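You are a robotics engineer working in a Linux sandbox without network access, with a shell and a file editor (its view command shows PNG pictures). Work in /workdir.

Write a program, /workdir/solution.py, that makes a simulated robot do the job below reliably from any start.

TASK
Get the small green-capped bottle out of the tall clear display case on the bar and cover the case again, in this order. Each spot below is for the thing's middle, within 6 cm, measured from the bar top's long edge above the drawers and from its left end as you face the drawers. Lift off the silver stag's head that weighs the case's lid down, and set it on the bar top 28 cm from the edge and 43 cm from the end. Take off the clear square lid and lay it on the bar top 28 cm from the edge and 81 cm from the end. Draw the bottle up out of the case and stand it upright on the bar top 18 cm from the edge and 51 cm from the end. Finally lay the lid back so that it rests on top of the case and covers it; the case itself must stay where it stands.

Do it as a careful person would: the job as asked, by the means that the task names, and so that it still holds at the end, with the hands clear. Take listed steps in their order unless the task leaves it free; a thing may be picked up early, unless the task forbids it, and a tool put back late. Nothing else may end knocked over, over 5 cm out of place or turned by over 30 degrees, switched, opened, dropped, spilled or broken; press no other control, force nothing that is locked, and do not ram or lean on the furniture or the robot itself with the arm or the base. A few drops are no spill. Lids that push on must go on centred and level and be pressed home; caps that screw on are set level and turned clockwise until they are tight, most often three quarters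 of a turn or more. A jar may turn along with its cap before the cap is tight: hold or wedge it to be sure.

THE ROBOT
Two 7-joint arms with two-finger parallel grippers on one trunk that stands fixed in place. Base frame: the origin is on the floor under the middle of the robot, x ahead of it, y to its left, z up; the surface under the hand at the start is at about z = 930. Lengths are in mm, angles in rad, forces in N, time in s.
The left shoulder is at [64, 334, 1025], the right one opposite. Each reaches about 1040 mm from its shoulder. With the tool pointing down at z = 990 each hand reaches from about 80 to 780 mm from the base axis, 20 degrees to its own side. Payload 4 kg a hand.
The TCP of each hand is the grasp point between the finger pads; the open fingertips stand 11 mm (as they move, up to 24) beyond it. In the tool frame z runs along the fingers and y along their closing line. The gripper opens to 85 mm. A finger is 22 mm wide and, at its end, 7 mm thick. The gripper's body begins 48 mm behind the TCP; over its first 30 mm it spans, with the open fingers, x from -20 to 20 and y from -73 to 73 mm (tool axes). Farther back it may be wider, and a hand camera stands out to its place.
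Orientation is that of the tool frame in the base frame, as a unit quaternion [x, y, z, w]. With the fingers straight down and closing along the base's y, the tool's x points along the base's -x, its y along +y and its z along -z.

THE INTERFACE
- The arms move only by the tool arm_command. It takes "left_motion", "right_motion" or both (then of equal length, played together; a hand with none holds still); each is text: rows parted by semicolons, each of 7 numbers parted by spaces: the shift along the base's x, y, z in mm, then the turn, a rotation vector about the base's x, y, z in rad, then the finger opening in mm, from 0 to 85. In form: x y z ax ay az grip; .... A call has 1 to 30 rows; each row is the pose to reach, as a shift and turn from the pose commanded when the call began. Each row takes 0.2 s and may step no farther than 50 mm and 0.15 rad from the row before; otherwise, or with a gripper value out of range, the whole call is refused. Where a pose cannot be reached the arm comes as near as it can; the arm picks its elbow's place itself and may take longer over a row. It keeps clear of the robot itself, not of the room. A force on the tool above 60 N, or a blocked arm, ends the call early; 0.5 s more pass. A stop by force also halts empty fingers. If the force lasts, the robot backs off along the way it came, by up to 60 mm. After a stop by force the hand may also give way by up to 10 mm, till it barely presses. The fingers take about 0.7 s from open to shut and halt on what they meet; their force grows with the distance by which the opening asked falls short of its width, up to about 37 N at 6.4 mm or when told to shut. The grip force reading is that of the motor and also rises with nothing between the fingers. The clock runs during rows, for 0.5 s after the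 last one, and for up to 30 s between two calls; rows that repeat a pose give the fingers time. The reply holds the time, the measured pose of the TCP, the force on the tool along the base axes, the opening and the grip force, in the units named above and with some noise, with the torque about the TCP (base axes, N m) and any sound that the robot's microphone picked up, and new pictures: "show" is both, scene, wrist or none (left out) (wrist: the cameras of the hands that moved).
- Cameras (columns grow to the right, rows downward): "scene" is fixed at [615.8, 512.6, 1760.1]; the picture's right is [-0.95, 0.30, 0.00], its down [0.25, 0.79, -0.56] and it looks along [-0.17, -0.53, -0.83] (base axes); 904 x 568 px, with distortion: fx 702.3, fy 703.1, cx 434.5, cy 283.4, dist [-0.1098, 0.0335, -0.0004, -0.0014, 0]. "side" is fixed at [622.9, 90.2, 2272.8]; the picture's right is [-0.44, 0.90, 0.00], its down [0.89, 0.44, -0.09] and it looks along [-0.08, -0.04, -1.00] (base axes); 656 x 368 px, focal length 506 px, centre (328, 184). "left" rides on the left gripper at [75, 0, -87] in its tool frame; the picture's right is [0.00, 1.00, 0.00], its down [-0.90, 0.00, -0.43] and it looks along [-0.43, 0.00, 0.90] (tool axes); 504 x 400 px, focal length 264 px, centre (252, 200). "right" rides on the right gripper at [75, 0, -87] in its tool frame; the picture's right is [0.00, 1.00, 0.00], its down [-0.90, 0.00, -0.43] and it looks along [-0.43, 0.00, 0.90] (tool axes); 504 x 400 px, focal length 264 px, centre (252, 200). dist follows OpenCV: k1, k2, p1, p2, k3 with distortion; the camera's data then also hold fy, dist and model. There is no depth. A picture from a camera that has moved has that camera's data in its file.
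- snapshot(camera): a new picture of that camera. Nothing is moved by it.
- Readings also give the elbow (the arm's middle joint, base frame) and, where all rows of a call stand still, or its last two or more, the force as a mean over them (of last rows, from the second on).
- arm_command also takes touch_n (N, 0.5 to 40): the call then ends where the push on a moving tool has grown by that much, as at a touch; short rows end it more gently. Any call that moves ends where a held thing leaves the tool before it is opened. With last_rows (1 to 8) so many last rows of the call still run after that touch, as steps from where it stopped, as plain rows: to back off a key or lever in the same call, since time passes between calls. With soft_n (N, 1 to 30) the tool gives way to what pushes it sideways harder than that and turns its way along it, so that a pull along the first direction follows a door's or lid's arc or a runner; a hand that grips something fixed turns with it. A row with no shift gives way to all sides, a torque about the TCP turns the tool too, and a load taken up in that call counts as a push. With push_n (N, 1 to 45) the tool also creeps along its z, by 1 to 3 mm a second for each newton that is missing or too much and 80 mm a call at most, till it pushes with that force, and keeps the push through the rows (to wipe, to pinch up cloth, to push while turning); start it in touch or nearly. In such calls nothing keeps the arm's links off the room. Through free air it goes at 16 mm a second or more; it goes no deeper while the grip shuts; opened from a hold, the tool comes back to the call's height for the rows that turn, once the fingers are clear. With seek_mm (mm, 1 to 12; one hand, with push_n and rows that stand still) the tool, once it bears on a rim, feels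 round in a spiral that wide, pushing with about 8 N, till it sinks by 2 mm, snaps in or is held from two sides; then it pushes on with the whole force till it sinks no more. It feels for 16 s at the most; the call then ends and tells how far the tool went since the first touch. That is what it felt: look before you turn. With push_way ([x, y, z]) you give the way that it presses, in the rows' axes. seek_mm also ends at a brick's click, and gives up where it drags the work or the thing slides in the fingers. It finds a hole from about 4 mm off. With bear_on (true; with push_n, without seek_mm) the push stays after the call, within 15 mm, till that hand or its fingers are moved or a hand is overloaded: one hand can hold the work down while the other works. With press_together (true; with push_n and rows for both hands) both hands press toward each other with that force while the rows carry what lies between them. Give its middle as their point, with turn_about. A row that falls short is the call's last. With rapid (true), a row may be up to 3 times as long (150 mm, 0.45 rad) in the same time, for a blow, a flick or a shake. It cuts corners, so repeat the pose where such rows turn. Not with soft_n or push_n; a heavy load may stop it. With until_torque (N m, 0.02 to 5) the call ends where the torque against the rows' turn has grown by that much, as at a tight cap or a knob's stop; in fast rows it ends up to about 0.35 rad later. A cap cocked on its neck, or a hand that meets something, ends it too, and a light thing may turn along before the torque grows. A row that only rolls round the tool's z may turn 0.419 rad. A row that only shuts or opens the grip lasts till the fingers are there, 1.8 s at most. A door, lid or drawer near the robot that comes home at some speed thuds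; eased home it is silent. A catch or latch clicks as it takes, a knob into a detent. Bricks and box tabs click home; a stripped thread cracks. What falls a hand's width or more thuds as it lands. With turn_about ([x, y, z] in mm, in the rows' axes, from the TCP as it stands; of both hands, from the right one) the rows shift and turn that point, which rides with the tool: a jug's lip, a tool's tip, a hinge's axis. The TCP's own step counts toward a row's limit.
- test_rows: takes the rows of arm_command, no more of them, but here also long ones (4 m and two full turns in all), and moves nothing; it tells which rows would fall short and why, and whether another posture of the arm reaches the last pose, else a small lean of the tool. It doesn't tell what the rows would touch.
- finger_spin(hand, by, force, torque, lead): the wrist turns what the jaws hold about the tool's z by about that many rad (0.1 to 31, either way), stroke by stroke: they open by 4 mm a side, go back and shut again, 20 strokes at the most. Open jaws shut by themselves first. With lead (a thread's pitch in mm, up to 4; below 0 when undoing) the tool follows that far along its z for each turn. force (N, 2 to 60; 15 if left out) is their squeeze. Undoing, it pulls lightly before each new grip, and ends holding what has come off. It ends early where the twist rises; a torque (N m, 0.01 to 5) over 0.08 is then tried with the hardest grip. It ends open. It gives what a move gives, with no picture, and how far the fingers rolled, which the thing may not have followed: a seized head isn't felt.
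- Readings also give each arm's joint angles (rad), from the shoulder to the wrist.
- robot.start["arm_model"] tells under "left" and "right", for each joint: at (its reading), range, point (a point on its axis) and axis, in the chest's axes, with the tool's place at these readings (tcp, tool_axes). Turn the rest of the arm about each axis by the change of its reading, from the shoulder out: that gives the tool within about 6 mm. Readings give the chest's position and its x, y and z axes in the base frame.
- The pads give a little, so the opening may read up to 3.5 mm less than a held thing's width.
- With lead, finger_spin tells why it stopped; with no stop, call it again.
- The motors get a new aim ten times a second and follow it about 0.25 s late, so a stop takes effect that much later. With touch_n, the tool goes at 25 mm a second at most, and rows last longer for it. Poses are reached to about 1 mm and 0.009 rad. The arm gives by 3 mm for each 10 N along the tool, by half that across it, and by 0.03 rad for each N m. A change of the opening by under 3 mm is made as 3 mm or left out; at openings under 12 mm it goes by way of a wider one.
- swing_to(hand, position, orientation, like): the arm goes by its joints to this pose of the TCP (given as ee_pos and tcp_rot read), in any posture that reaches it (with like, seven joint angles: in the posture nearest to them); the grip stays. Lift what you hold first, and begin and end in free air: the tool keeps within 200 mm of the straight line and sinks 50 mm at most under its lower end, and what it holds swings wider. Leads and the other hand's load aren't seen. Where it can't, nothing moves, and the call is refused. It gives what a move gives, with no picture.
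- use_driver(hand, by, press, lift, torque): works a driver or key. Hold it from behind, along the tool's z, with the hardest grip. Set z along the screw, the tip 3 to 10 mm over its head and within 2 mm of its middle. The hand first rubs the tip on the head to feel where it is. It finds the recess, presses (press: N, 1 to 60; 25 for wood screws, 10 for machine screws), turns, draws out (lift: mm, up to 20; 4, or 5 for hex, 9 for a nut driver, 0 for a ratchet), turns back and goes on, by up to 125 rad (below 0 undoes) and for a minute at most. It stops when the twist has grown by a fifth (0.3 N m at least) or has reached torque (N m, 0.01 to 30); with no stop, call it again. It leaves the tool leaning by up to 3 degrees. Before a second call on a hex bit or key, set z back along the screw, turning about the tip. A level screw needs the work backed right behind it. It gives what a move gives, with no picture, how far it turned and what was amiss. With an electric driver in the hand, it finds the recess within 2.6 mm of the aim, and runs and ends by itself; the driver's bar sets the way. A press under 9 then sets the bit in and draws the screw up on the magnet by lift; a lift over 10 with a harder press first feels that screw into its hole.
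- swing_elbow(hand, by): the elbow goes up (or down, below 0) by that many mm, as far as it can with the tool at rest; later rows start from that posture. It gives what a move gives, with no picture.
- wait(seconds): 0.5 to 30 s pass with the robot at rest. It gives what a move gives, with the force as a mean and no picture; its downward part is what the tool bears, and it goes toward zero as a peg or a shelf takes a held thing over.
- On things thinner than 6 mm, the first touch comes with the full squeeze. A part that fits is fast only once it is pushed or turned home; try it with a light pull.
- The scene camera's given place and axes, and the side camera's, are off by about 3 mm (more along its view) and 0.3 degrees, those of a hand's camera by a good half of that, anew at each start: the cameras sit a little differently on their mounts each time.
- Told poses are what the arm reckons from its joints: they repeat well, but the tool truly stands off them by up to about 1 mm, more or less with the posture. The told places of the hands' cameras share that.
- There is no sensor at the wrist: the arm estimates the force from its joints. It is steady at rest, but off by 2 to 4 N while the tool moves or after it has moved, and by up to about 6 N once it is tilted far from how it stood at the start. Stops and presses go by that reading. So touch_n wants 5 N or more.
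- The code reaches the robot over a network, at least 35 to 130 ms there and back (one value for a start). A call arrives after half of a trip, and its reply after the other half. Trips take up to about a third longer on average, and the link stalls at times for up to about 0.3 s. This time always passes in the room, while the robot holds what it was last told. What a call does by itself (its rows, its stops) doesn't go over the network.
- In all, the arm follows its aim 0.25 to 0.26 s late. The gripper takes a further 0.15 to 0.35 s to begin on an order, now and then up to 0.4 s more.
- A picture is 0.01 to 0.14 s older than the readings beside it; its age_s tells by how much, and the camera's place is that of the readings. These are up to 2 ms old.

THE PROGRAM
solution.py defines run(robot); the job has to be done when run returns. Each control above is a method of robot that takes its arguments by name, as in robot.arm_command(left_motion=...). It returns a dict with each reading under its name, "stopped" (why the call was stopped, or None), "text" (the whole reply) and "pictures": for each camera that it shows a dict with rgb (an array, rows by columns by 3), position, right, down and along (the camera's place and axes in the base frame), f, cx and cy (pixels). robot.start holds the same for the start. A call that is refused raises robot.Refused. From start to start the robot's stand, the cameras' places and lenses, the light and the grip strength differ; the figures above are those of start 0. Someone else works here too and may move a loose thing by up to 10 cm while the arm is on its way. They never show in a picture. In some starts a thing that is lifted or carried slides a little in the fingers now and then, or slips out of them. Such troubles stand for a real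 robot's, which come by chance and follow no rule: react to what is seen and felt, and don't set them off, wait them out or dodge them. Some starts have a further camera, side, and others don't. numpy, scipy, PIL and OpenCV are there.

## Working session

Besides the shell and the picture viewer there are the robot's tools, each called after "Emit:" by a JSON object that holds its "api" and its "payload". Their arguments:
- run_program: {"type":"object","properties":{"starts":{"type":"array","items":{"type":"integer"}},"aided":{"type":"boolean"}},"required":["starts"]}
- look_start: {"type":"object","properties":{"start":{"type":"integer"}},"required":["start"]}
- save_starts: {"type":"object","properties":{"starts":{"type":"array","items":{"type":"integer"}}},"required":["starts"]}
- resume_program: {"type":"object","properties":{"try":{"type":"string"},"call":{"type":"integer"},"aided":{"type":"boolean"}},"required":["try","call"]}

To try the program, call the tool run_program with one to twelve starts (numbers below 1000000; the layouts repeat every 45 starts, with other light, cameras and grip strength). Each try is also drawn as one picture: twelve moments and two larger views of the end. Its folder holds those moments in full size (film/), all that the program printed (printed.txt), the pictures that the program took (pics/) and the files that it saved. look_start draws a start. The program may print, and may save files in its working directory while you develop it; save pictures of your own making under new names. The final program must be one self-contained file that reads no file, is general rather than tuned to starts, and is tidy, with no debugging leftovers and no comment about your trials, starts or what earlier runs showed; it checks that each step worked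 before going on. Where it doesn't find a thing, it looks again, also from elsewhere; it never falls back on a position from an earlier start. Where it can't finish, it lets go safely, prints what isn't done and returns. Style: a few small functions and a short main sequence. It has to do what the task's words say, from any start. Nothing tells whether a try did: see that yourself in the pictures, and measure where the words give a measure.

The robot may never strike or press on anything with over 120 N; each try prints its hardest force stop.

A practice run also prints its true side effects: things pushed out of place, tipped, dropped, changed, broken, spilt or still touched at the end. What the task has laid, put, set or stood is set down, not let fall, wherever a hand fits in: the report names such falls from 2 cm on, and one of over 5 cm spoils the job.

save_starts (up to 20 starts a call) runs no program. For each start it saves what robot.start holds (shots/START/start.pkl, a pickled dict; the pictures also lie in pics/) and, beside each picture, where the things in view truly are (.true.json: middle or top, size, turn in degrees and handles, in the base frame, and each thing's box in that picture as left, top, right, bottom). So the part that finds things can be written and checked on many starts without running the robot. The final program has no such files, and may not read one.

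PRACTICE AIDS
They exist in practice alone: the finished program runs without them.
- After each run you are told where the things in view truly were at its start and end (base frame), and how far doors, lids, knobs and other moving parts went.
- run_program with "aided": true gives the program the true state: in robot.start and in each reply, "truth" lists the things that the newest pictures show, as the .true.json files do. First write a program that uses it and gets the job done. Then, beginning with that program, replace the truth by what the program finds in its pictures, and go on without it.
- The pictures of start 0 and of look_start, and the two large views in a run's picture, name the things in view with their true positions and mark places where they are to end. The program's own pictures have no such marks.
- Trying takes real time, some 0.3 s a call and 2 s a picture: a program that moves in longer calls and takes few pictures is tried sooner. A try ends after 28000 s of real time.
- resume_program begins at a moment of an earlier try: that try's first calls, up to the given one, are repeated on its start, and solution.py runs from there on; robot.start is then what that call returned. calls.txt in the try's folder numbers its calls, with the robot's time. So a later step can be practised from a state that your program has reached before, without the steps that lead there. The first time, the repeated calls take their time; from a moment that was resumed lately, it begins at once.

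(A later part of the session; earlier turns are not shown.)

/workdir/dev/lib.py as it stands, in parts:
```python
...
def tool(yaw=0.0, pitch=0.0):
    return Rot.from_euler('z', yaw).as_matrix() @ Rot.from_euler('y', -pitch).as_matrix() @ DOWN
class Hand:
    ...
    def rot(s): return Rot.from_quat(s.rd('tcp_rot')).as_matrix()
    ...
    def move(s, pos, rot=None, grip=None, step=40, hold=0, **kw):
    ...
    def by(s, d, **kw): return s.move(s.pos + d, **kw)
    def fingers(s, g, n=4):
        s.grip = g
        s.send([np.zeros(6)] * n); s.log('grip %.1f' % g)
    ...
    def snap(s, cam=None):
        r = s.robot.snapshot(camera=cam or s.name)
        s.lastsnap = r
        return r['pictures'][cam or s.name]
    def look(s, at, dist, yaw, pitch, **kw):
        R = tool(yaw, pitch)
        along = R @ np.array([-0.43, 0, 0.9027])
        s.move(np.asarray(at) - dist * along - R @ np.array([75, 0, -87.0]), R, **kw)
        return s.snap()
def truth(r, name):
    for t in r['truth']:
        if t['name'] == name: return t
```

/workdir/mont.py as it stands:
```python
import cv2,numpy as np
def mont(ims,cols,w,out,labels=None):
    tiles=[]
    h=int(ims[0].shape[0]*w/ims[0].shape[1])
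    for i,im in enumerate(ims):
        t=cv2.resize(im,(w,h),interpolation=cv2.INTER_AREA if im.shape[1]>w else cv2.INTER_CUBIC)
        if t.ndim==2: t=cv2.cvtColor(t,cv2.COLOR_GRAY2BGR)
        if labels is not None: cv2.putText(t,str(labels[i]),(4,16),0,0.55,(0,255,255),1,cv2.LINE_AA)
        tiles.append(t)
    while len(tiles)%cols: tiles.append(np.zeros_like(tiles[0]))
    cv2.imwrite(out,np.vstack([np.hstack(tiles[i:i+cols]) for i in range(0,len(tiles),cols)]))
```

View /workdir/v/a.png

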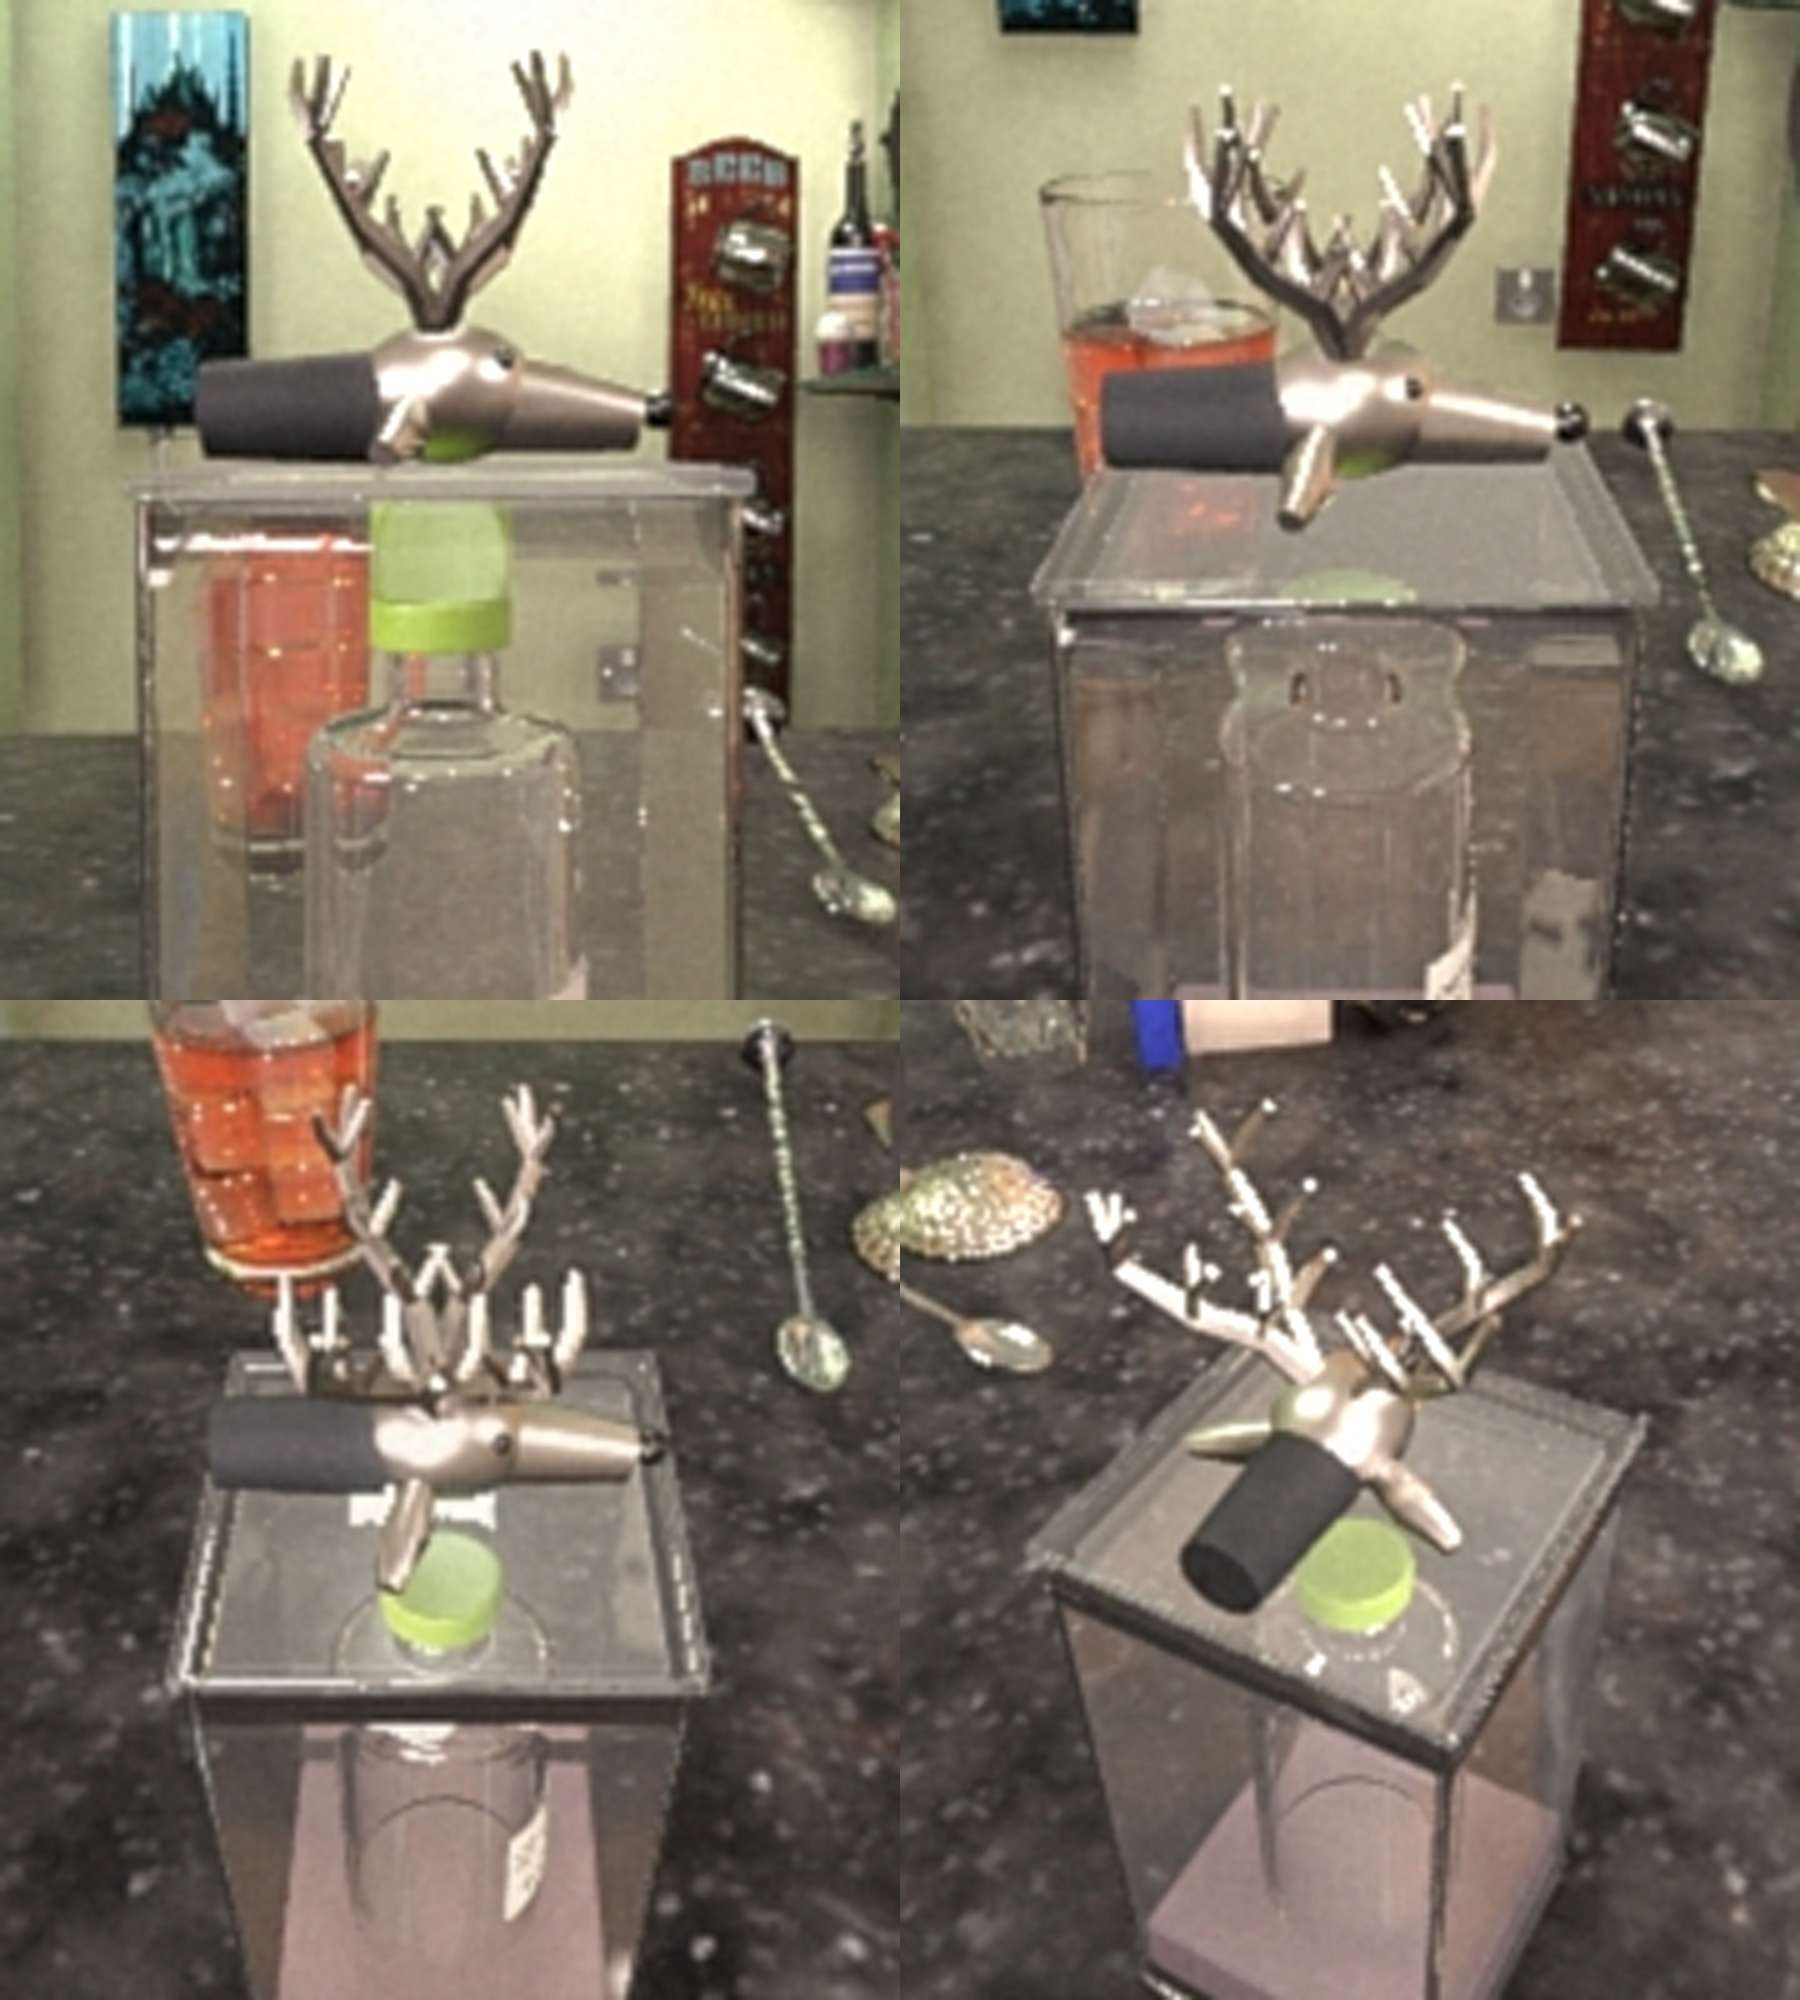

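```bash
cd /workdir; cat > dev/kin.py <<'E'
import numpy as np,pickle,sys
from scipy.spatial.transform import Rotation as Rot
from scipy.optimize import least_squares
sys.path.insert(0,'dev')
from lib import tool
st=pickle.load(open('shots/0/start.pkl','rb'))
def fk(h,q):
    m=st['arm_model'][h]; R=np.eye(3); t=np.zeros(3)
    for a,p,ax,qi in zip(m['at'],m['point'],m['axis'],q):
        r=Rot.from_rotvec(np.array(ax)/np.linalg.norm(ax)*(qi-a)).as_matrix(); p=np.array(p)
        t=t+R@(p-r@p); R=R@r
    return R@np.array(m['tcp'])+t+np.array(st['chest position']), R@np.array(m['tool_axes']).T
def ik(h,p,R,q0=None):
    m=st['arm_model'][h]; rg=np.array(m['range']); q0=np.array(m['at']) if q0 is None else q0
    def f(q):
        a,b=fk(h,q); return np.r_[a-p,300*Rot.from_matrix(b@R.T).as_rotvec(),0.3*(q-q0)]
    r=least_squares(f,np.clip(q0,rg[:,0]+1e-3,rg[:,1]-1e-3),bounds=(rg[:,0],rg[:,1]))
    return r.x,np.linalg.norm(r.fun[:6])
if __name__=='__main__':
  np.set_printoptions(precision=2,suppress=True,linewidth=150)
  for h in('left','right'):
    for c in([650,50],[650,0],[600,-50],[550,0],[750,0],[650,-100]):
        for z in(1060,1120,1190):
            for p in range(0,60,3):
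                q,e=ik(h,np.array([*c,z]),tool(0,np.radians(p)))
                if e<0.5 and q[3]>0.3: break
            print(h,c,z,'pitch',p,q)
E
python3 dev/kin.py
cat > dev/rect.py <<'E'
import cv2,numpy as np,pickle,sys
sys.path.insert(0,'.')
from mont import *
def project(p,P):
    d=np.asarray(P,float)-p['position']; z=d@p['along']; x=d@p['right']/z; y=d@p['down']/z
    if 'dist' in p:
        k1,k2,p1,p2,k3=p['dist']; r=x*x+y*y; g=1+k1*r+k2*r*r+k3*r**3
        x,y=x*g+2*p1*x*y+p2*(r+2*x*x), y*g+p1*(r+2*y*y)+2*p2*x*y
    return np.stack([p['cx']+p['f']*x,p['cy']+p.get('fy',p['f'])*y],-1)
if __name__=='__main__':
    ims=[]
    for s,c in((0,'side'),(10,'scene'),(5,'scene'),(25,'scene')):
        p=pickle.load(open(f'shots/{s}/start.pkl','rb'))['pictures'][c]
        Y,X=np.meshgrid(np.arange(800,-700,-1.6),np.arange(1250,250,-1.6))
        uv=project(p,np.dstack([X,Y,np.full_like(X,930)])).astype(np.float32)
        im=cv2.remap(p['rgb'][...,::-1].copy(),uv[...,0],uv[...,1],cv2.INTER_LINEAR)
        for y in(655,680,-555): cv2.line(im,(int((800-y)/1.6),0),(int((800-y)/1.6),700),(255,0,255),1)
        for x in(368,1120): cv2.line(im,(0,int((1250-x)/1.6)),(1000,int((1250-x)/1.6)),(255,0,255),1)
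        ims.append(im)
    mont(ims,2,938,'v/a.png')
E
python3 dev/rect.py
```

```text
left [650, 50] 1060 pitch 3 [ 0.49  0.93  0.2   0.34 -0.15  1.83  2.73]
left [650, 50] 1120 pitch 12 [ 0.54  0.78  0.24  0.47 -0.09  1.71  2.73]
left [650, 50] 1190 pitch 21 [ 0.6   0.69  0.28  0.46 -0.03  1.67  2.72]
left [650, 0] 1060 pitch 9 [ 0.59  0.9   0.23  0.42 -0.11  1.69  2.66]
left [650, 0] 1120 pitch 15 [ 0.62  0.84  0.25  0.36 -0.07  1.72  2.65]
left [650, 0] 1190 pitch 24 [ 0.67  0.75  0.29  0.35 -0.    1.68  2.65]
left [600, -50] 1060 pitch 6 [ 0.68  0.9   0.22  0.4  -0.12  1.75  2.56]
left [600, -50] 1120 pitch 12 [ 0.71  0.86  0.25  0.3  -0.08  1.81  2.55]
left [600, -50] 1190 pitch 24 [0.81 0.71 0.31 0.44 0.04 1.67 2.54]
left [550, 0] 1060 pitch 0 [ 0.67  0.72  0.22  0.77 -0.14  1.67  2.62]
left [550, 0] 1120 pitch 0 [ 0.64  0.77  0.21  0.47 -0.15  1.91  2.6 ]
left [550, 0] 1190 pitch 9 [ 0.69  0.72  0.24  0.34 -0.09  1.96  2.59]
left [750, 0] 1060 pitch 24 [ 0.57  0.98  0.27  0.31 -0.04  1.48  2.68]
left [750, 0] 1120 pitch 30 [ 0.6   0.91  0.3   0.33 -0.01  1.45  2.67]
left [750, 0] 1190 pitch 39 [0.66 0.8  0.34 0.42 0.07 1.34 2.65]
left [650, -100] 1060 pitch 21 [ 0.79  0.93  0.29  0.41 -0.01  1.52  2.49]
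left [650, -100] 1120 pitch 27 [0.82 0.88 0.32 0.36 0.04 1.55 2.49]
left [650, -100] 1190 pitch 36 [0.88 0.81 0.37 0.36 0.12 1.5  2.48]
right [650, 50] 1060 pitch 15 [0.65 0.9  0.04 0.44 0.12 1.59 2.53]
right [650, 50] 1120 pitch 21 [0.68 0.84 0.07 0.39 0.17 1.62 2.53]
right [650, 50] 1190 pitch 30 [0.74 0.76 0.11 0.39 0.24 1.58 2.52]
right [650, 0] 1060 pitch 9 [0.55 0.9  0.01 0.41 0.08 1.69 2.61]
right [650, 0] 1120 pitch 15 [0.58 0.84 0.03 0.36 0.11 1.72 2.61]
right [650, 0] 1190 pitch 24 [0.63 0.75 0.07 0.35 0.18 1.68 2.61]
right [600, -50] 1060 pitch 0 [ 0.47  0.79 -0.04  0.64  0.03  1.72  2.66]
right [600, -50] 1120 pitch 3 [ 0.48  0.79 -0.02  0.43  0.04  1.87  2.66]
right [600, -50] 1190 pitch 12 [0.53 0.71 0.02 0.36 0.1  1.88 2.66]
right [550, 0] 1060 pitch 0 [ 0.58  0.72 -0.04  0.76  0.03  1.66  2.54]
right [550, 0] 1120 pitch 0 [ 0.58  0.77 -0.03  0.46  0.02  1.91  2.54]
right [550, 0] 1190 pitch 9 [0.64 0.72 0.01 0.34 0.09 1.96 2.55]
right [750, 0] 1060 pitch 24 [0.54 0.98 0.07 0.31 0.14 1.48 2.65]
right [750, 0] 1120 pitch 30 [0.56 0.91 0.09 0.32 0.18 1.46 2.64]
right [750, 0] 1190 pitch 39 [0.61 0.79 0.12 0.41 0.26 1.35 2.61]
right [650, -100] 1060 pitch 0 [ 0.36  0.9  -0.03  0.4   0.02  1.84  2.77]
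right [650, -100] 1120 pitch 6 [ 0.39  0.84 -0.01  0.33  0.05  1.87  2.77]
right [650, -100] 1190 pitch 15 [0.42 0.75 0.02 0.31 0.09 1.85 2.77]
```

View /workdir/v/a.png

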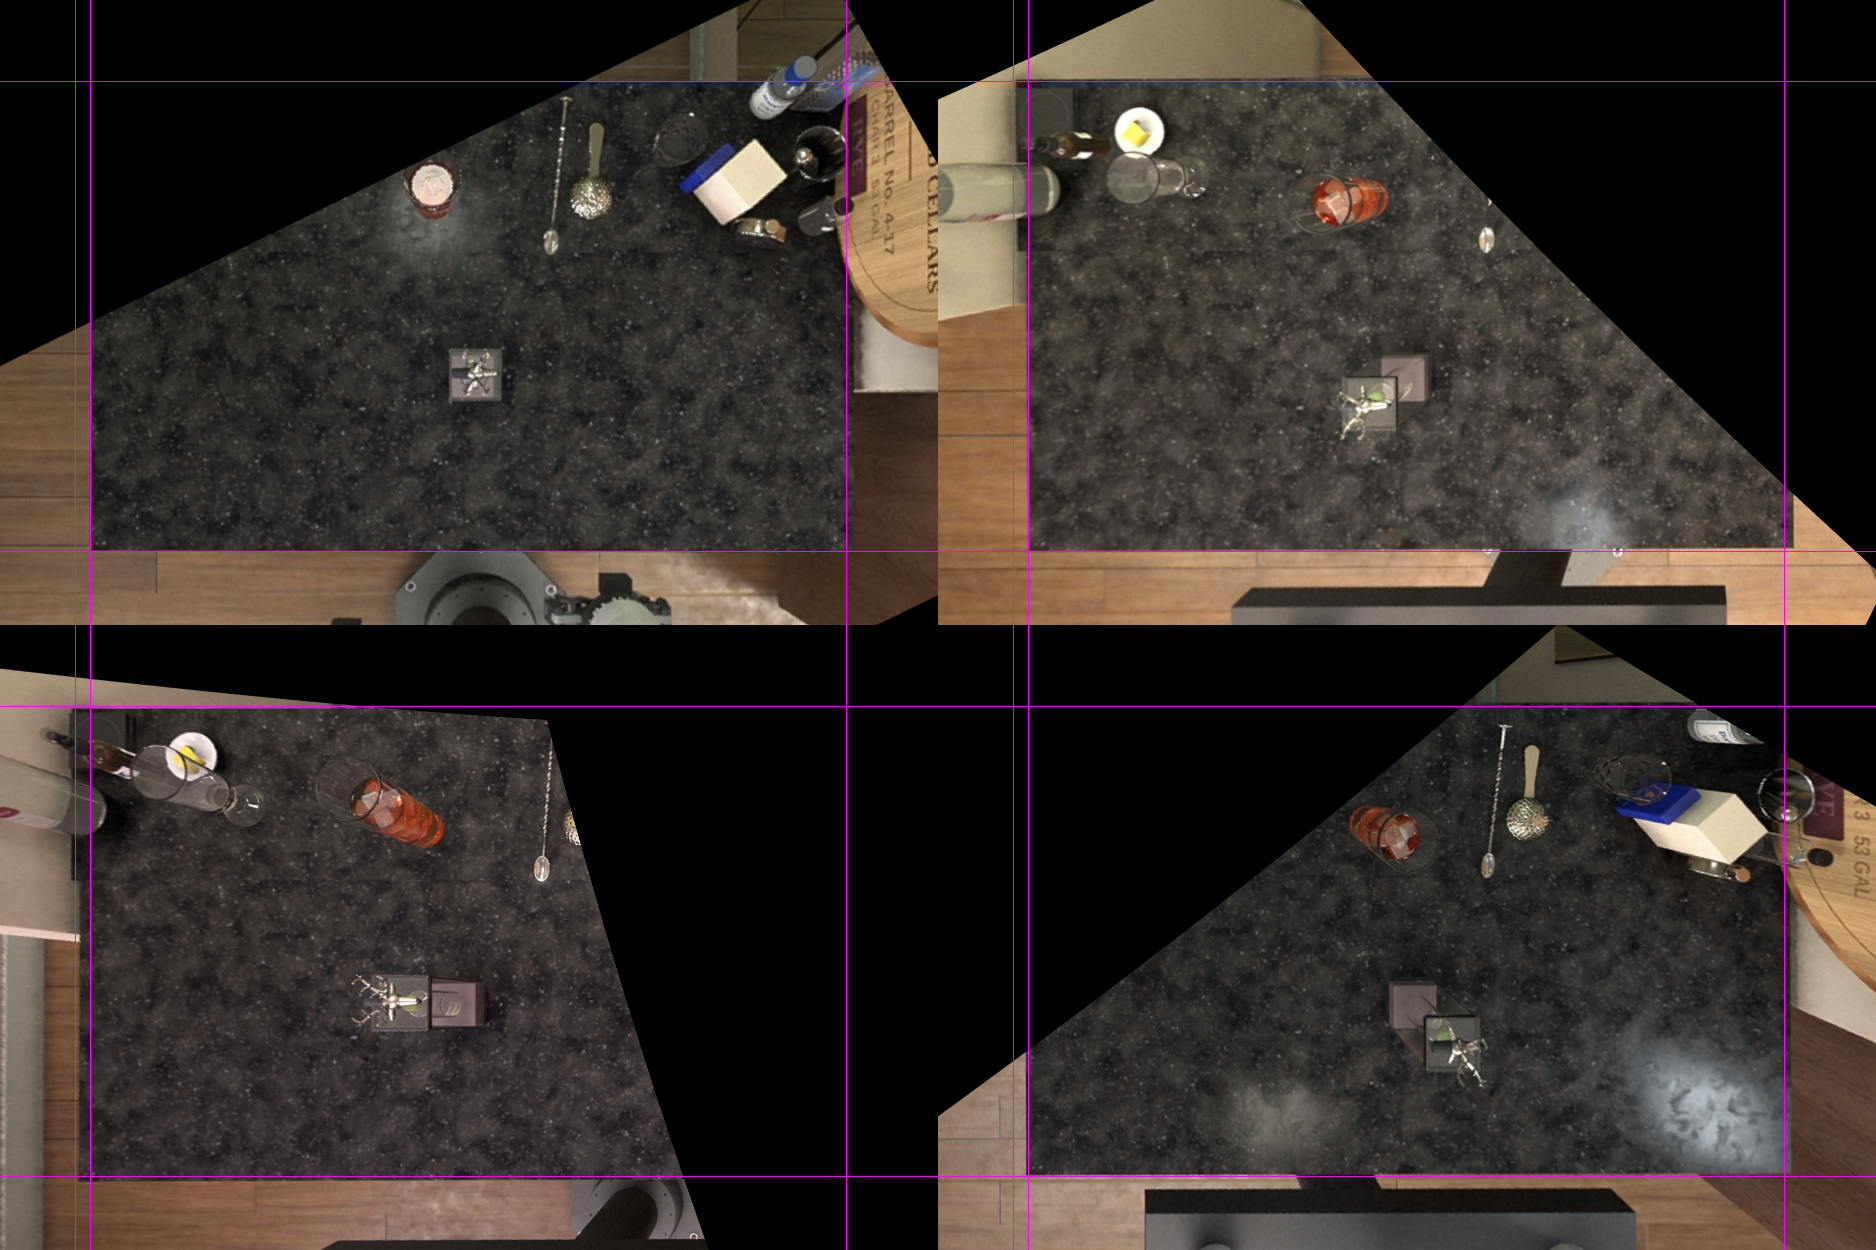

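```bash
cd /workdir; cat >> dev/lib.py <<'E'
np.set_printoptions(precision=2, suppress=True, linewidth=200)
def tip(w): return np.sqrt(57.15**2 - (37.6 - (85 - w) / 2)**2) - 32.5
def tcp_for(point, R, w, dx=0.0):
    "TCP such that the middle of the fingertips' end (shifted dx along tool x) is at point"
    return np.asarray(point, float) - R @ np.array([dx, 0, tip(w)])
def tr(r, *names):
    for t in r['truth']:
        if any(n in t['name'] for n in names or ['stag','lid','case','capped']): print('     ', t['name'], t.get('centre'), t.get('size'), 'yaw', t.get('yaw'), 'tilt', t.get('tilt'), t.get('foot_top_z'))
E
cat > dev/t2.py <<'E'
def run(robot):
    L=Hand(robot,'left'); Rr=Hand(robot,'right')
    c=np.array(truth(robot.start,'display case lid')['centre'])
    R=tool(0,np.radians(25))
    Rr.move([330,-250,1200],tool(0,0.4))
    # feel the bar top at three openings
    spot=np.array([c[0]-60,c[1]+200,930.])
    L.move(spot+[0,0,250],R)
    for w in (85,74,20):
        L.move(tcp_for(spot+[0,0,12],R,w,11),R,grip=w,hold=3)
        L.by([0,0,-20],step=1.5,touch_n=5)
        print('w',w,'corner z',(L.pos+L.rot@np.array([11,0,tip(w)]))[2])
        L.fingers(w,3)
        print('w',w,'corner z',(L.pos+L.rot@np.array([11,0,tip(w)]))[2])
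        L.by([0,0,20])
    L.move(spot+[0,0,240],R,grip=85)
    s=c+[2,-1,0]
    g=tcp_for([s[0]-3,s[1],1075.0],R,70,11)
    L.move(g+[-20,0,70],R)
    L.snap(); tr(L.lastsnap)
    Rr.move([c[0]-200,c[1]-200,1150],tool(0.8,0.9))
    Rr.look(c+[0,0,10],230,0.9,1.05)
    L.move(g,R,step=10,touch_n=8)
    L.snap(); Rr.snap(); tr(Rr.lastsnap)
    L.fingers(72); L.fingers(62)
    L.snap(); Rr.snap(); tr(Rr.lastsnap)
    L.by([0,0,30],step=10)
    L.snap(); Rr.snap(); tr(Rr.lastsnap)
    L.move(g+[0,200,30],R,step=25)
    L.move(g+[0,200,-130],R,step=25)
    L.snap(); tr(L.lastsnap)
    L.by([0,0,-20],step=1.5,touch_n=5)
    L.snap(); tr(L.lastsnap)
    L.fingers(85)
    L.move(L.pos+[-20,0,70],R,step=10)
    L.snap(); tr(L.lastsnap)
    L.move([c[0]-30,c[1]+200,1130],R)
    g=tcp_for([c[0]-3,c[1],1067.0],R,74,11)
    L.move(g+[-15,0,40],R)
    L.snap(); Rr.snap(); tr(Rr.lastsnap)
    L.move(g,R,step=10,touch_n=8)
    L.snap(); Rr.snap(); tr(Rr.lastsnap)
    L.fingers(77); L.fingers(72)
    L.snap(); Rr.snap(); tr(Rr.lastsnap)
    L.by([0,0,20],step=4)
    L.snap(); Rr.snap(); tr(Rr.lastsnap)
    print(L.last['text'])
E
cat dev/lib.py dev/t2.py > solution.py
```

```text
(no output)
```

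Emit:
{"api": "run_program", "payload": {"starts": [1], "aided": true}}

```text
start 1: the program ran to its end; ended at 63 s after 52 calls; force stops 0; side effects: case lid is still touched; picture: runs/005_start1/film.png
truly, at the start (base frame, mm): stag head pourer middle [602.0, -1.0, 1099.0], turned 0.0 degrees; bar top top [697.0, 0.0, 930.0], turned -90.0 degrees; display case lid middle [600.0, 0.0, 1070.0], turned 0.0 degrees; clear display case middle [600.0, 0.0, 1000.0], turned 0.0 degrees
truly, at the end (base frame, mm): stag head pourer middle [602.0, 199.0, 956.0], turned 1.0 degrees; bar top top [697.0, 0.0, 930.0], turned -90.0 degrees; display case lid middle [600.0, 2.0, 1090.0], turned 0.0 degrees; green-capped bottle middle [600.0, 1.0, 1004.0], turned -90.0 degrees; clear display case middle [600.0, 1.0, 1000.0], turned 0.0 degrees; green bottle cap middle [600.0, 1.0, 1051.0], turned -90.0 degrees; ice cube middle [861.0, 53.0, 1020.0], turned -155.0 degrees; ice cube middle [881.0, 62.0, 1035.0], turned -52.0 degrees; ice cube middle [890.0, 43.0, 1019.0], turned -63.0 degrees; mixing glass middle [881.0, 63.0, 1005.0], turned -90.0 degrees; julep strainer middle [929.0, -195.0, 941.0], turned -94.0 degrees; bar spoon middle [918.0, -136.0, 938.0], turned 174.0 degrees
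truly, parts that move: top left bar cupboard drawer slides from 0 (shut) to 455 (open) mm: 0 at the start, 0 to 0 on the way, 0 at the end; second left bar cupboard drawer slides from 0 (shut) to 455 (open) mm: 0 at the start, 0 to 0 on the way, 0 at the end; right bar cupboard drawer slides from 0 (shut) to 455 (open) mm: 0 at the start, 0 to 0 on the way, 0 at the end
 []
      stag head pourer [602.0, 199.0, 956.0] [65.0, 70.0, 55.0] yaw 1.0 tilt 1 [928.0, 985.0]
      display case lid [600.0, 0.0, 1070.0] [74.0, 74.0, 6.0] yaw 0.0 tilt 0 [1067.0, 1073.0]
      clear display case [600.0, 0.0, 1000.0] [72.0, 72.0, 140.0] yaw 0.0 tilt 0 [930.0, 1070.0]
move       left t=56.5 pos [ 600.1    1.2 1086.9] f [-0.3  1.2  2.5] tq [-0.11  0.02 -0.1 ] w 85.1 gf 0.0 stop=None []
      stag head pourer [602.0, 199.0, 956.0] [65.0, 70.0, 55.0] yaw 1.0 tilt 1 [928.0, 985.0]
      display case lid [600.0, 0.0, 1070.0] [74.0, 74.0, 6.0] yaw 0.0 tilt 0 [1067.0, 1073.0]
      clear display case [600.0, 0.0, 1000.0] [72.0, 72.0, 140.0] yaw 0.0 tilt 0 [930.0, 1070.0]
grip 77.0  left t=58.5 pos [ 599.6    0.4 1086.8] f [-0.5  1.4  1.7] tq [-0.12  0.03 -0.11] w 77.2 gf 0.1 stop=None []
grip 72.0  left t=60.1 pos [ 599.9    0.8 1087.1] f [-0.8  0.6  2.1] tq [-0.16  0.05 -0.12] w 73.9 gf 17.8 stop=None []
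      stag head pourer [602.0, 199.0, 956.0] [65.0, 70.0, 55.0] yaw 1.0 tilt 1 [928.0, 985.0]
      display case lid [601.0, 1.0, 1070.0] [74.0, 74.0, 6.0] yaw 0.0 tilt 0 [1067.0, 1073.0]
      clear display case [600.0, 0.0, 1000.0] [72.0, 72.0, 140.0] yaw 0.0 tilt 0 [930.0, 1070.0]
move       left t=62.3 pos [ 599.6    1.2 1106.6] f [-0.9 -0.1  1.5] tq [ 0.07 -0.02 -0.11] w 73.9 gf 17.5 stop=None []
      stag head pourer [602.0, 199.0, 956.0] [65.0, 70.0, 55.0] yaw 1.0 tilt 1 [928.0, 985.0]
      display case lid [600.0, 2.0, 1090.0] [74.0, 74.0, 6.0] yaw 0.0 tilt 0 [1087.0, 1093.0]
      green-capped bottle [600.0, 1.0, 1004.0] [40.0, 40.0, 93.0] yaw -90.0 tilt 0 [958.0, 1051.0]
      clear display case [600.0, 1.0, 1000.0] [72.0, 72.0, 140.0] yaw 0.0 tilt 0 [930.0, 1070.0]
time: 62.3
left_ee_pos: [599.6, 1.2, 1106.6]
left_tcp_rot: [0.0, 0.976, -0.001, 0.216]
left_ft_force: [-0.9, -0.1, 1.5]
left_wrist_torque: [0.07, -0.02, -0.11]
left_grip_width: 73.9
left_grip_force: 17.5
left_joint angles: [0.63, 0.525, -0.084, 1.052, 0.333, 1.234, 2.389]
left_elbow: [232.9, 210.1, 1388.9]
right_ee_pos: [528.2, -91.4, 1119.8]
right_tcp_rot: [-0.376, 0.779, 0.218, 0.452]
right_ft_force: [0.5, 0.9, 0.3]
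right_wrist_torque: [0.01, 0.19, -0.14]
right_grip_width: 85.1
right_grip_force: 0.0
right_joint angles: [2.098, -0.764, 1.321, 2.08, 1.161, 0.347, 2.681]
right_elbow: [212.9, -573.0, 1332.9]
left joints allow a turn about the tool's z of: [0.698, -6.109]
chest position: [-0.2, -0.1, 1024.8]
chest axes: [[1.0, 0.0, 0.0], [0.0, 1.0, 0.0], [0.0, 0.0, 1.0]]
```

```bash
cd /workdir; d=$(ls -d runs/* | tail -1); cat $d/printed.txt; ls $d/pics/*.png
```

```text
move       right t=1.2 pos [ 329.9 -249.7 1199.9] f [-0.5  1.7  0.3] tq [-0.22  0.19 -0.1 ] w 85.1 gf 0.2 stop=None []
move       left t=3.1 pos [ 540.3  200.6 1179.2] f [-2.   3.1  0.6] tq [-0.4  -0.21 -0.2 ] w 85.1 gf 0.0 stop=None []
move       left t=5.4 pos [544.8 199.7 957. ] f [-1.3  0.8  2.1] tq [-0.03 -0.07 -0.06] w 85.1 gf 0.1 stop=None []
move       left t=8.4 pos [545.1 199.5 945.5] f [-3.   0.8  2.6] tq [ 0.   -0.24 -0.02] w 85.1 gf 0.0 stop=stopped in row 12 (left hand): the force on the tool changed by as much as was asked; the commanded pose now lies on the row's line, as far along as the tool got []
w 85 corner z 931.2928404401198
grip 85.0  left t=9.6 pos [545.2 199.5 945.5] f [-2.9  0.9  2. ] tq [-0.02 -0.26 -0.02] w 85.1 gf 0.1 stop=None []
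w 85 corner z 931.2822083992512
move       left t=10.5 pos [544.7 199.7 965.6] f [-1.1  2.1  1.2] tq [-0.18 -0.13 -0.21] w 85.1 gf 0.0 stop=None []
move       left t=11.9 pos [544.2 199.7 960.1] f [-1.3  1.7  2.3] tq [-0.16 -0.1  -0.03] w 74.4 gf 0.1 stop=None []
move       left t=14.6 pos [543.8 199.7 949.5] f [-3.   2.2  3.1] tq [-0.31 -0.18 -0.04] w 74.4 gf 0.4 stop=stopped in row 11 (left hand): the force on the tool changed by as much as was asked; the commanded pose now lies on the row's line, as far along as the tool got []
w 74 corner z 931.4484560566659
grip 74.0  left t=15.8 pos [543.9 199.8 949.5] f [-2.8  2.3  2.9] tq [-0.3  -0.17 -0.04] w 74.4 gf 0.0 stop=None []
w 74 corner z 931.4485545938783
move       left t=16.6 pos [543.4 200.2 969.6] f [-1.6  3.9  1.2] tq [-0.38 -0.12 -0.41] w 74.4 gf 0.0 stop=None []
move       left t=18.0 pos [540.3 199.8 968.7] f [-1.8  3.7  0.3] tq [-0.33 -0.17 -0.39] w 19.6 gf 0.1 stop=None []
move       left t=20.8 pos [540.6 199.5 957.7] f [-2.   4.9  0.8] tq [-0.55 -0.12 -0.16] w 19.6 gf 0.0 stop=stopped in row 11 (left hand): the force on the tool changed by as much as was asked; the commanded pose now lies on the row's line, as far along as the tool got []
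w 20 corner z 930.9174516506969
grip 20.0  left t=22.0 pos [540.7 199.5 957.7] f [-1.9  5.   0.6] tq [-0.55 -0.12 -0.17] w 19.6 gf 0.0 stop=None []
w 20 corner z 930.917510613704
move       left t=22.8 pos [540.3 199.9 977.8] f [-1.7  2.8  0.1] tq [-0.19 -0.12 -0.3 ] w 19.6 gf 0.0 stop=None []
move       left t=24.4 pos [ 539.7  199.7 1170.6] f [-0.7  2.   1.9] tq [-0.24  0.06 -0.16] w 84.7 gf 0.1 stop=None []
move       left t=26.1 pos [ 582.3   -1.5 1162.7] f [-1.2  1.9  3. ] tq [-0.17  0.06 -0.14] w 84.7 gf 0.1 stop=None []
      stag head pourer [602.0, -1.0, 1099.0] [65.0, 70.0, 55.0] yaw 0.0 tilt 1 [1071.0, 1128.0]
      display case lid [600.0, 0.0, 1070.0] [74.0, 74.0, 6.0] yaw 0.0 tilt 0 [1067.0, 1073.0]
      clear display case [600.0, 0.0, 1000.0] [72.0, 72.0, 140.0] yaw 0.0 tilt 0 [930.0, 1070.0]
move       right t=28.2 pos [ 399.2 -200.  1149.7] f [1.  0.5 0.7] tq [-0.18  0.22 -0.11] w 85.1 gf 0.1 stop=None []
move       right t=29.9 pos [ 527.9  -90.9 1119.8] f [-1.8  0.5 -1.6] tq [ 0.17 -0.2  -0.39] w 85.1 gf 0.0 stop=None []
move       left t=33.4 pos [ 602.5   -0.6 1094.7] f [-1.7  2.2  0.3] tq [-0.22 -0.22 -0.03] w 84.7 gf 0.0 stop=None []
      stag head pourer [602.0, -1.0, 1099.0] [65.0, 70.0, 55.0] yaw 0.0 tilt 1 [1071.0, 1128.0]
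      display case lid [600.0, 0.0, 1070.0] [74.0, 74.0, 6.0] yaw 0.0 tilt 0 [1067.0, 1073.0]
      clear display case [600.0, 0.0, 1000.0] [72.0, 72.0, 140.0] yaw 0.0 tilt 0 [930.0, 1070.0]
grip 72.0  left t=35.4 pos [ 602.3   -0.6 1095. ] f [-1.   2.3 -0.1] tq [-0.19 -0.15 -0.06] w 71.9 gf 0.0 stop=None []
grip 62.0  left t=37.1 pos [ 602.3   -0.5 1095. ] f [-1.   2.3 -0.1] tq [-0.19 -0.14 -0.06] w 69.3 gf 22.0 stop=None []
      stag head pourer [602.0, 0.0, 1099.0] [65.0, 70.0, 55.0] yaw 0.0 tilt 1 [1071.0, 1128.0]
      display case lid [600.0, 0.0, 1070.0] [74.0, 74.0, 6.0] yaw 0.0 tilt 0 [1067.0, 1073.0]
      clear display case [600.0, 0.0, 1000.0] [72.0, 72.0, 140.0] yaw 0.0 tilt 0 [930.0, 1070.0]
move       left t=38.5 pos [ 602.4   -0.3 1124.5] f [-3.   1.5  0.1] tq [-0.12 -0.39 -0.23] w 69.3 gf 22.5 stop=None []
      stag head pourer [602.0, 0.0, 1128.0] [65.0, 70.0, 55.0] yaw 0.0 tilt 1 [1100.0, 1157.0]
      display case lid [600.0, 0.0, 1070.0] [74.0, 74.0, 6.0] yaw 0.0 tilt 0 [1067.0, 1073.0]
      clear display case [600.0, 0.0, 1000.0] [72.0, 72.0, 140.0] yaw 0.0 tilt 0 [930.0, 1070.0]
move       left t=40.8 pos [ 601.8  199.1 1124.9] f [-1.1  2.7 -0.1] tq [-0.26 -0.21 -0.25] w 69.3 gf 22.5 stop=None []
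move       left t=42.8 pos [602.1 198.  963.7] f [-2.1  2.8  0.3] tq [-0.26 -0.18 -0.21] w 69.3 gf 22.8 stop=None []
      stag head pourer [601.0, 198.0, 968.0] [65.0, 70.0, 55.0] yaw 1.0 tilt 1 [939.0, 997.0]
      display case lid [600.0, 0.0, 1070.0] [74.0, 74.0, 6.0] yaw 0.0 tilt 0 [1067.0, 1073.0]
      clear display case [600.0, 0.0, 1000.0] [72.0, 72.0, 140.0] yaw 0.0 tilt 0 [930.0, 1070.0]
move       left t=45.7 pos [602.6 199.  952.2] f [-1.8  2.8  1.3] tq [-0.32 -0.13 -0.06] w 69.3 gf 22.8 stop=stopped in row 11 (left hand): the force on the tool changed by as much as was asked; the commanded pose now lies on the row's line, as far along as the tool got []
      stag head pourer [602.0, 199.0, 956.0] [65.0, 70.0, 55.0] yaw 1.0 tilt 1 [928.0, 985.0]
      display case lid [600.0, 0.0, 1070.0] [74.0, 74.0, 6.0] yaw 0.0 tilt 0 [1067.0, 1073.0]
      clear display case [600.0, 0.0, 1000.0] [72.0, 72.0, 140.0] yaw 0.0 tilt 0 [930.0, 1070.0]
grip 85.0  left t=47.6 pos [602.6 199.  952.2] f [-1.4  3.   1.1] tq [-0.34 -0.13 -0.07] w 85.1 gf 0.0 stop=None []
move       left t=49.8 pos [ 582.5  199.1 1022.2] f [-0.2  4.5  0.7] tq [-0.41  0.04 -0.37] w 85.1 gf 0.1 stop=None []
      stag head pourer [602.0, 199.0, 956.0] [65.0, 70.0, 55.0] yaw 1.0 tilt 1 [928.0, 985.0]
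      display case lid [600.0, 0.0, 1070.0] [74.0, 74.0, 6.0] yaw 0.0 tilt 0 [1067.0, 1073.0]
      clear display case [600.0, 0.0, 1000.0] [72.0, 72.0, 140.0] yaw 0.0 tilt 0 [930.0, 1070.0]
move       left t=51.8 pos [ 570.3  199.2 1129. ] f [-2.4  2.9  1.5] tq [-0.38 -0.22 -0.22] w 85.1 gf 0.1 stop=None []
move       left t=53.3 pos [ 586.6   -0.4 1124.7] f [1.1 1.2 0.5] tq [-0.06  0.24 -0.11] w 85.1 gf 0.0 stop=None []
      stag head pourer [602.0, 199.0, 956.0] [65.0, 70.0, 55.0] yaw 1.0 tilt 1 [928.0, 985.0]
      display case lid [600.0, 0.0, 1070.0] [74.0, 74.0, 6.0] yaw 0.0 tilt 0 [1067.0, 1073.0]
      clear display case [600.0, 0.0, 1000.0] [72.0, 72.0, 140.0] yaw 0.0 tilt 0 [930.0, 1070.0]
move       left t=56.5 pos [ 600.1    1.2 1086.9] f [-0.3  1.2  2.5] tq [-0.11  0.02 -0.1 ] w 85.1 gf 0.0 stop=None []
      stag head pourer [602.0, 199.0, 956.0] [65.0, 70.0, 55.0] yaw 1.0 tilt 1 [928.0, 985.0]
      display case lid [600.0, 0.0, 1070.0] [74.0, 74.0, 6.0] yaw 0.0 tilt 0 [1067.0, 1073.0]
      clear display case [600.0, 0.0, 1000.0] [72.0, 72.0, 140.0] yaw 0.0 tilt 0 [930.0, 1070.0]
grip 77.0  left t=58.5 pos [ 599.6    0.4 1086.8] f [-0.5  1.4  1.7] tq [-0.12  0.03 -0.11] w 77.2 gf 0.1 stop=None []
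grip 72.0  left t=60.1 pos [ 599.9    0.8 1087.1] f [-0.8  0.6  2.1] tq [-0.16  0.05 -0.12] w 73.9 gf 17.8 stop=None []
      stag head pourer [602.0, 199.0, 956.0] [65.0, 70.0, 55.0] yaw 1.0 tilt 1 [928.0, 985.0]
      display case lid [601.0, 1.0, 1070.0] [74.0, 74.0, 6.0] yaw 0.0 tilt 0 [1067.0, 1073.0]
      clear display case [600.0, 0.0, 1000.0] [72.0, 72.0, 140.0] yaw 0.0 tilt 0 [930.0, 1070.0]
move       left t=62.3 pos [ 599.6    1.2 1106.6] f [-0.9 -0.1  1.5] tq [ 0.07 -0.02 -0.11] w 73.9 gf 17.5 stop=None []
      stag head pourer [602.0, 199.0, 956.0] [65.0, 70.0, 55.0] yaw 1.0 tilt 1 [928.0, 985.0]
      display case lid [600.0, 2.0, 1090.0] [74.0, 74.0, 6.0] yaw 0.0 tilt 0 [1087.0, 1093.0]
      green-capped bottle [600.0, 1.0, 1004.0] [40.0, 40.0, 93.0] yaw -90.0 tilt 0 [958.0, 1051.0]
      clear display case [600.0, 1.0, 1000.0] [72.0, 72.0, 140.0] yaw 0.0 tilt 0 [930.0, 1070.0]
time: 62.3
left_ee_pos: [599.6, 1.2, 1106.6]
left_tcp_rot: [0.0, 0.976, -0.001, 0.216]
left_ft_force: [-0.9, -0.1, 1.5]
left_wrist_torque: [0.07, -0.02, -0.11]
left_grip_width: 73.9
left_grip_force: 17.5
left_joint angles: [0.63, 0.525, -0.084, 1.052, 0.333, 1.234, 2.389]
left_elbow: [232.9, 210.1, 1388.9]
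right_ee_pos: [528.2, -91.4, 1119.8]
right_tcp_rot: [-0.376, 0.779, 0.218, 0.452]
right_ft_force: [0.5, 0.9, 0.3]
right_wrist_torque: [0.01, 0.19, -0.14]
right_grip_width: 85.1
right_grip_force: 0.0
right_joint angles: [2.098, -0.764, 1.321, 2.08, 1.161, 0.347, 2.681]
right_elbow: [212.9, -573.0, 1332.9]
left joints allow a turn about the tool's z of: [0.698, -6.109]
chest position: [-0.2, -0.1, 1024.8]
chest axes: [[1.0, 0.0, 0.0], [0.0, 1.0, 0.0], [0.0, 0.0, 1.0]]
runs/005_start1/pics/000_left.png
runs/005_start1/pics/000_right.png
runs/005_start1/pics/000_scene.png
runs/005_start1/pics/000_side.png
runs/005_start1/pics/021_left.png
runs/005_start1/pics/025_right.png
runs/005_start1/pics/028_left.png
runs/005_start1/pics/029_right.png
runs/005_start1/pics/032_left.png
runs/005_start1/pics/033_right.png
runs/005_start1/pics/036_left.png
runs/005_start1/pics/037_right.png
runs/005_start1/pics/040_left.png
runs/005_start1/pics/043_left.png
runs/005_start1/pics/046_left.png
runs/005_start1/pics/050_left.png
runs/005_start1/pics/051_right.png
runs/005_start1/pics/053_left.png
runs/005_start1/pics/054_right.png
runs/005_start1/pics/058_left.png
runs/005_start1/pics/059_right.png
runs/005_start1/pics/061_left.png
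runs/005_start1/pics/062_right.png
```

```bash
cd /workdir; python3 -c "
from mont import *
import glob
fs=['runs/005_start1/pics/%s.png'%n for n in ('021_left','032_left','033_right','046_left','050_left','058_left','059_right','061_left','062_right')]
mont([cv2.imread(f)[::-1,::-1] for f in fs],3,630,'v/a.png',[f.split('/')[-1] for f in fs])
"
```

```text
(no output)
```

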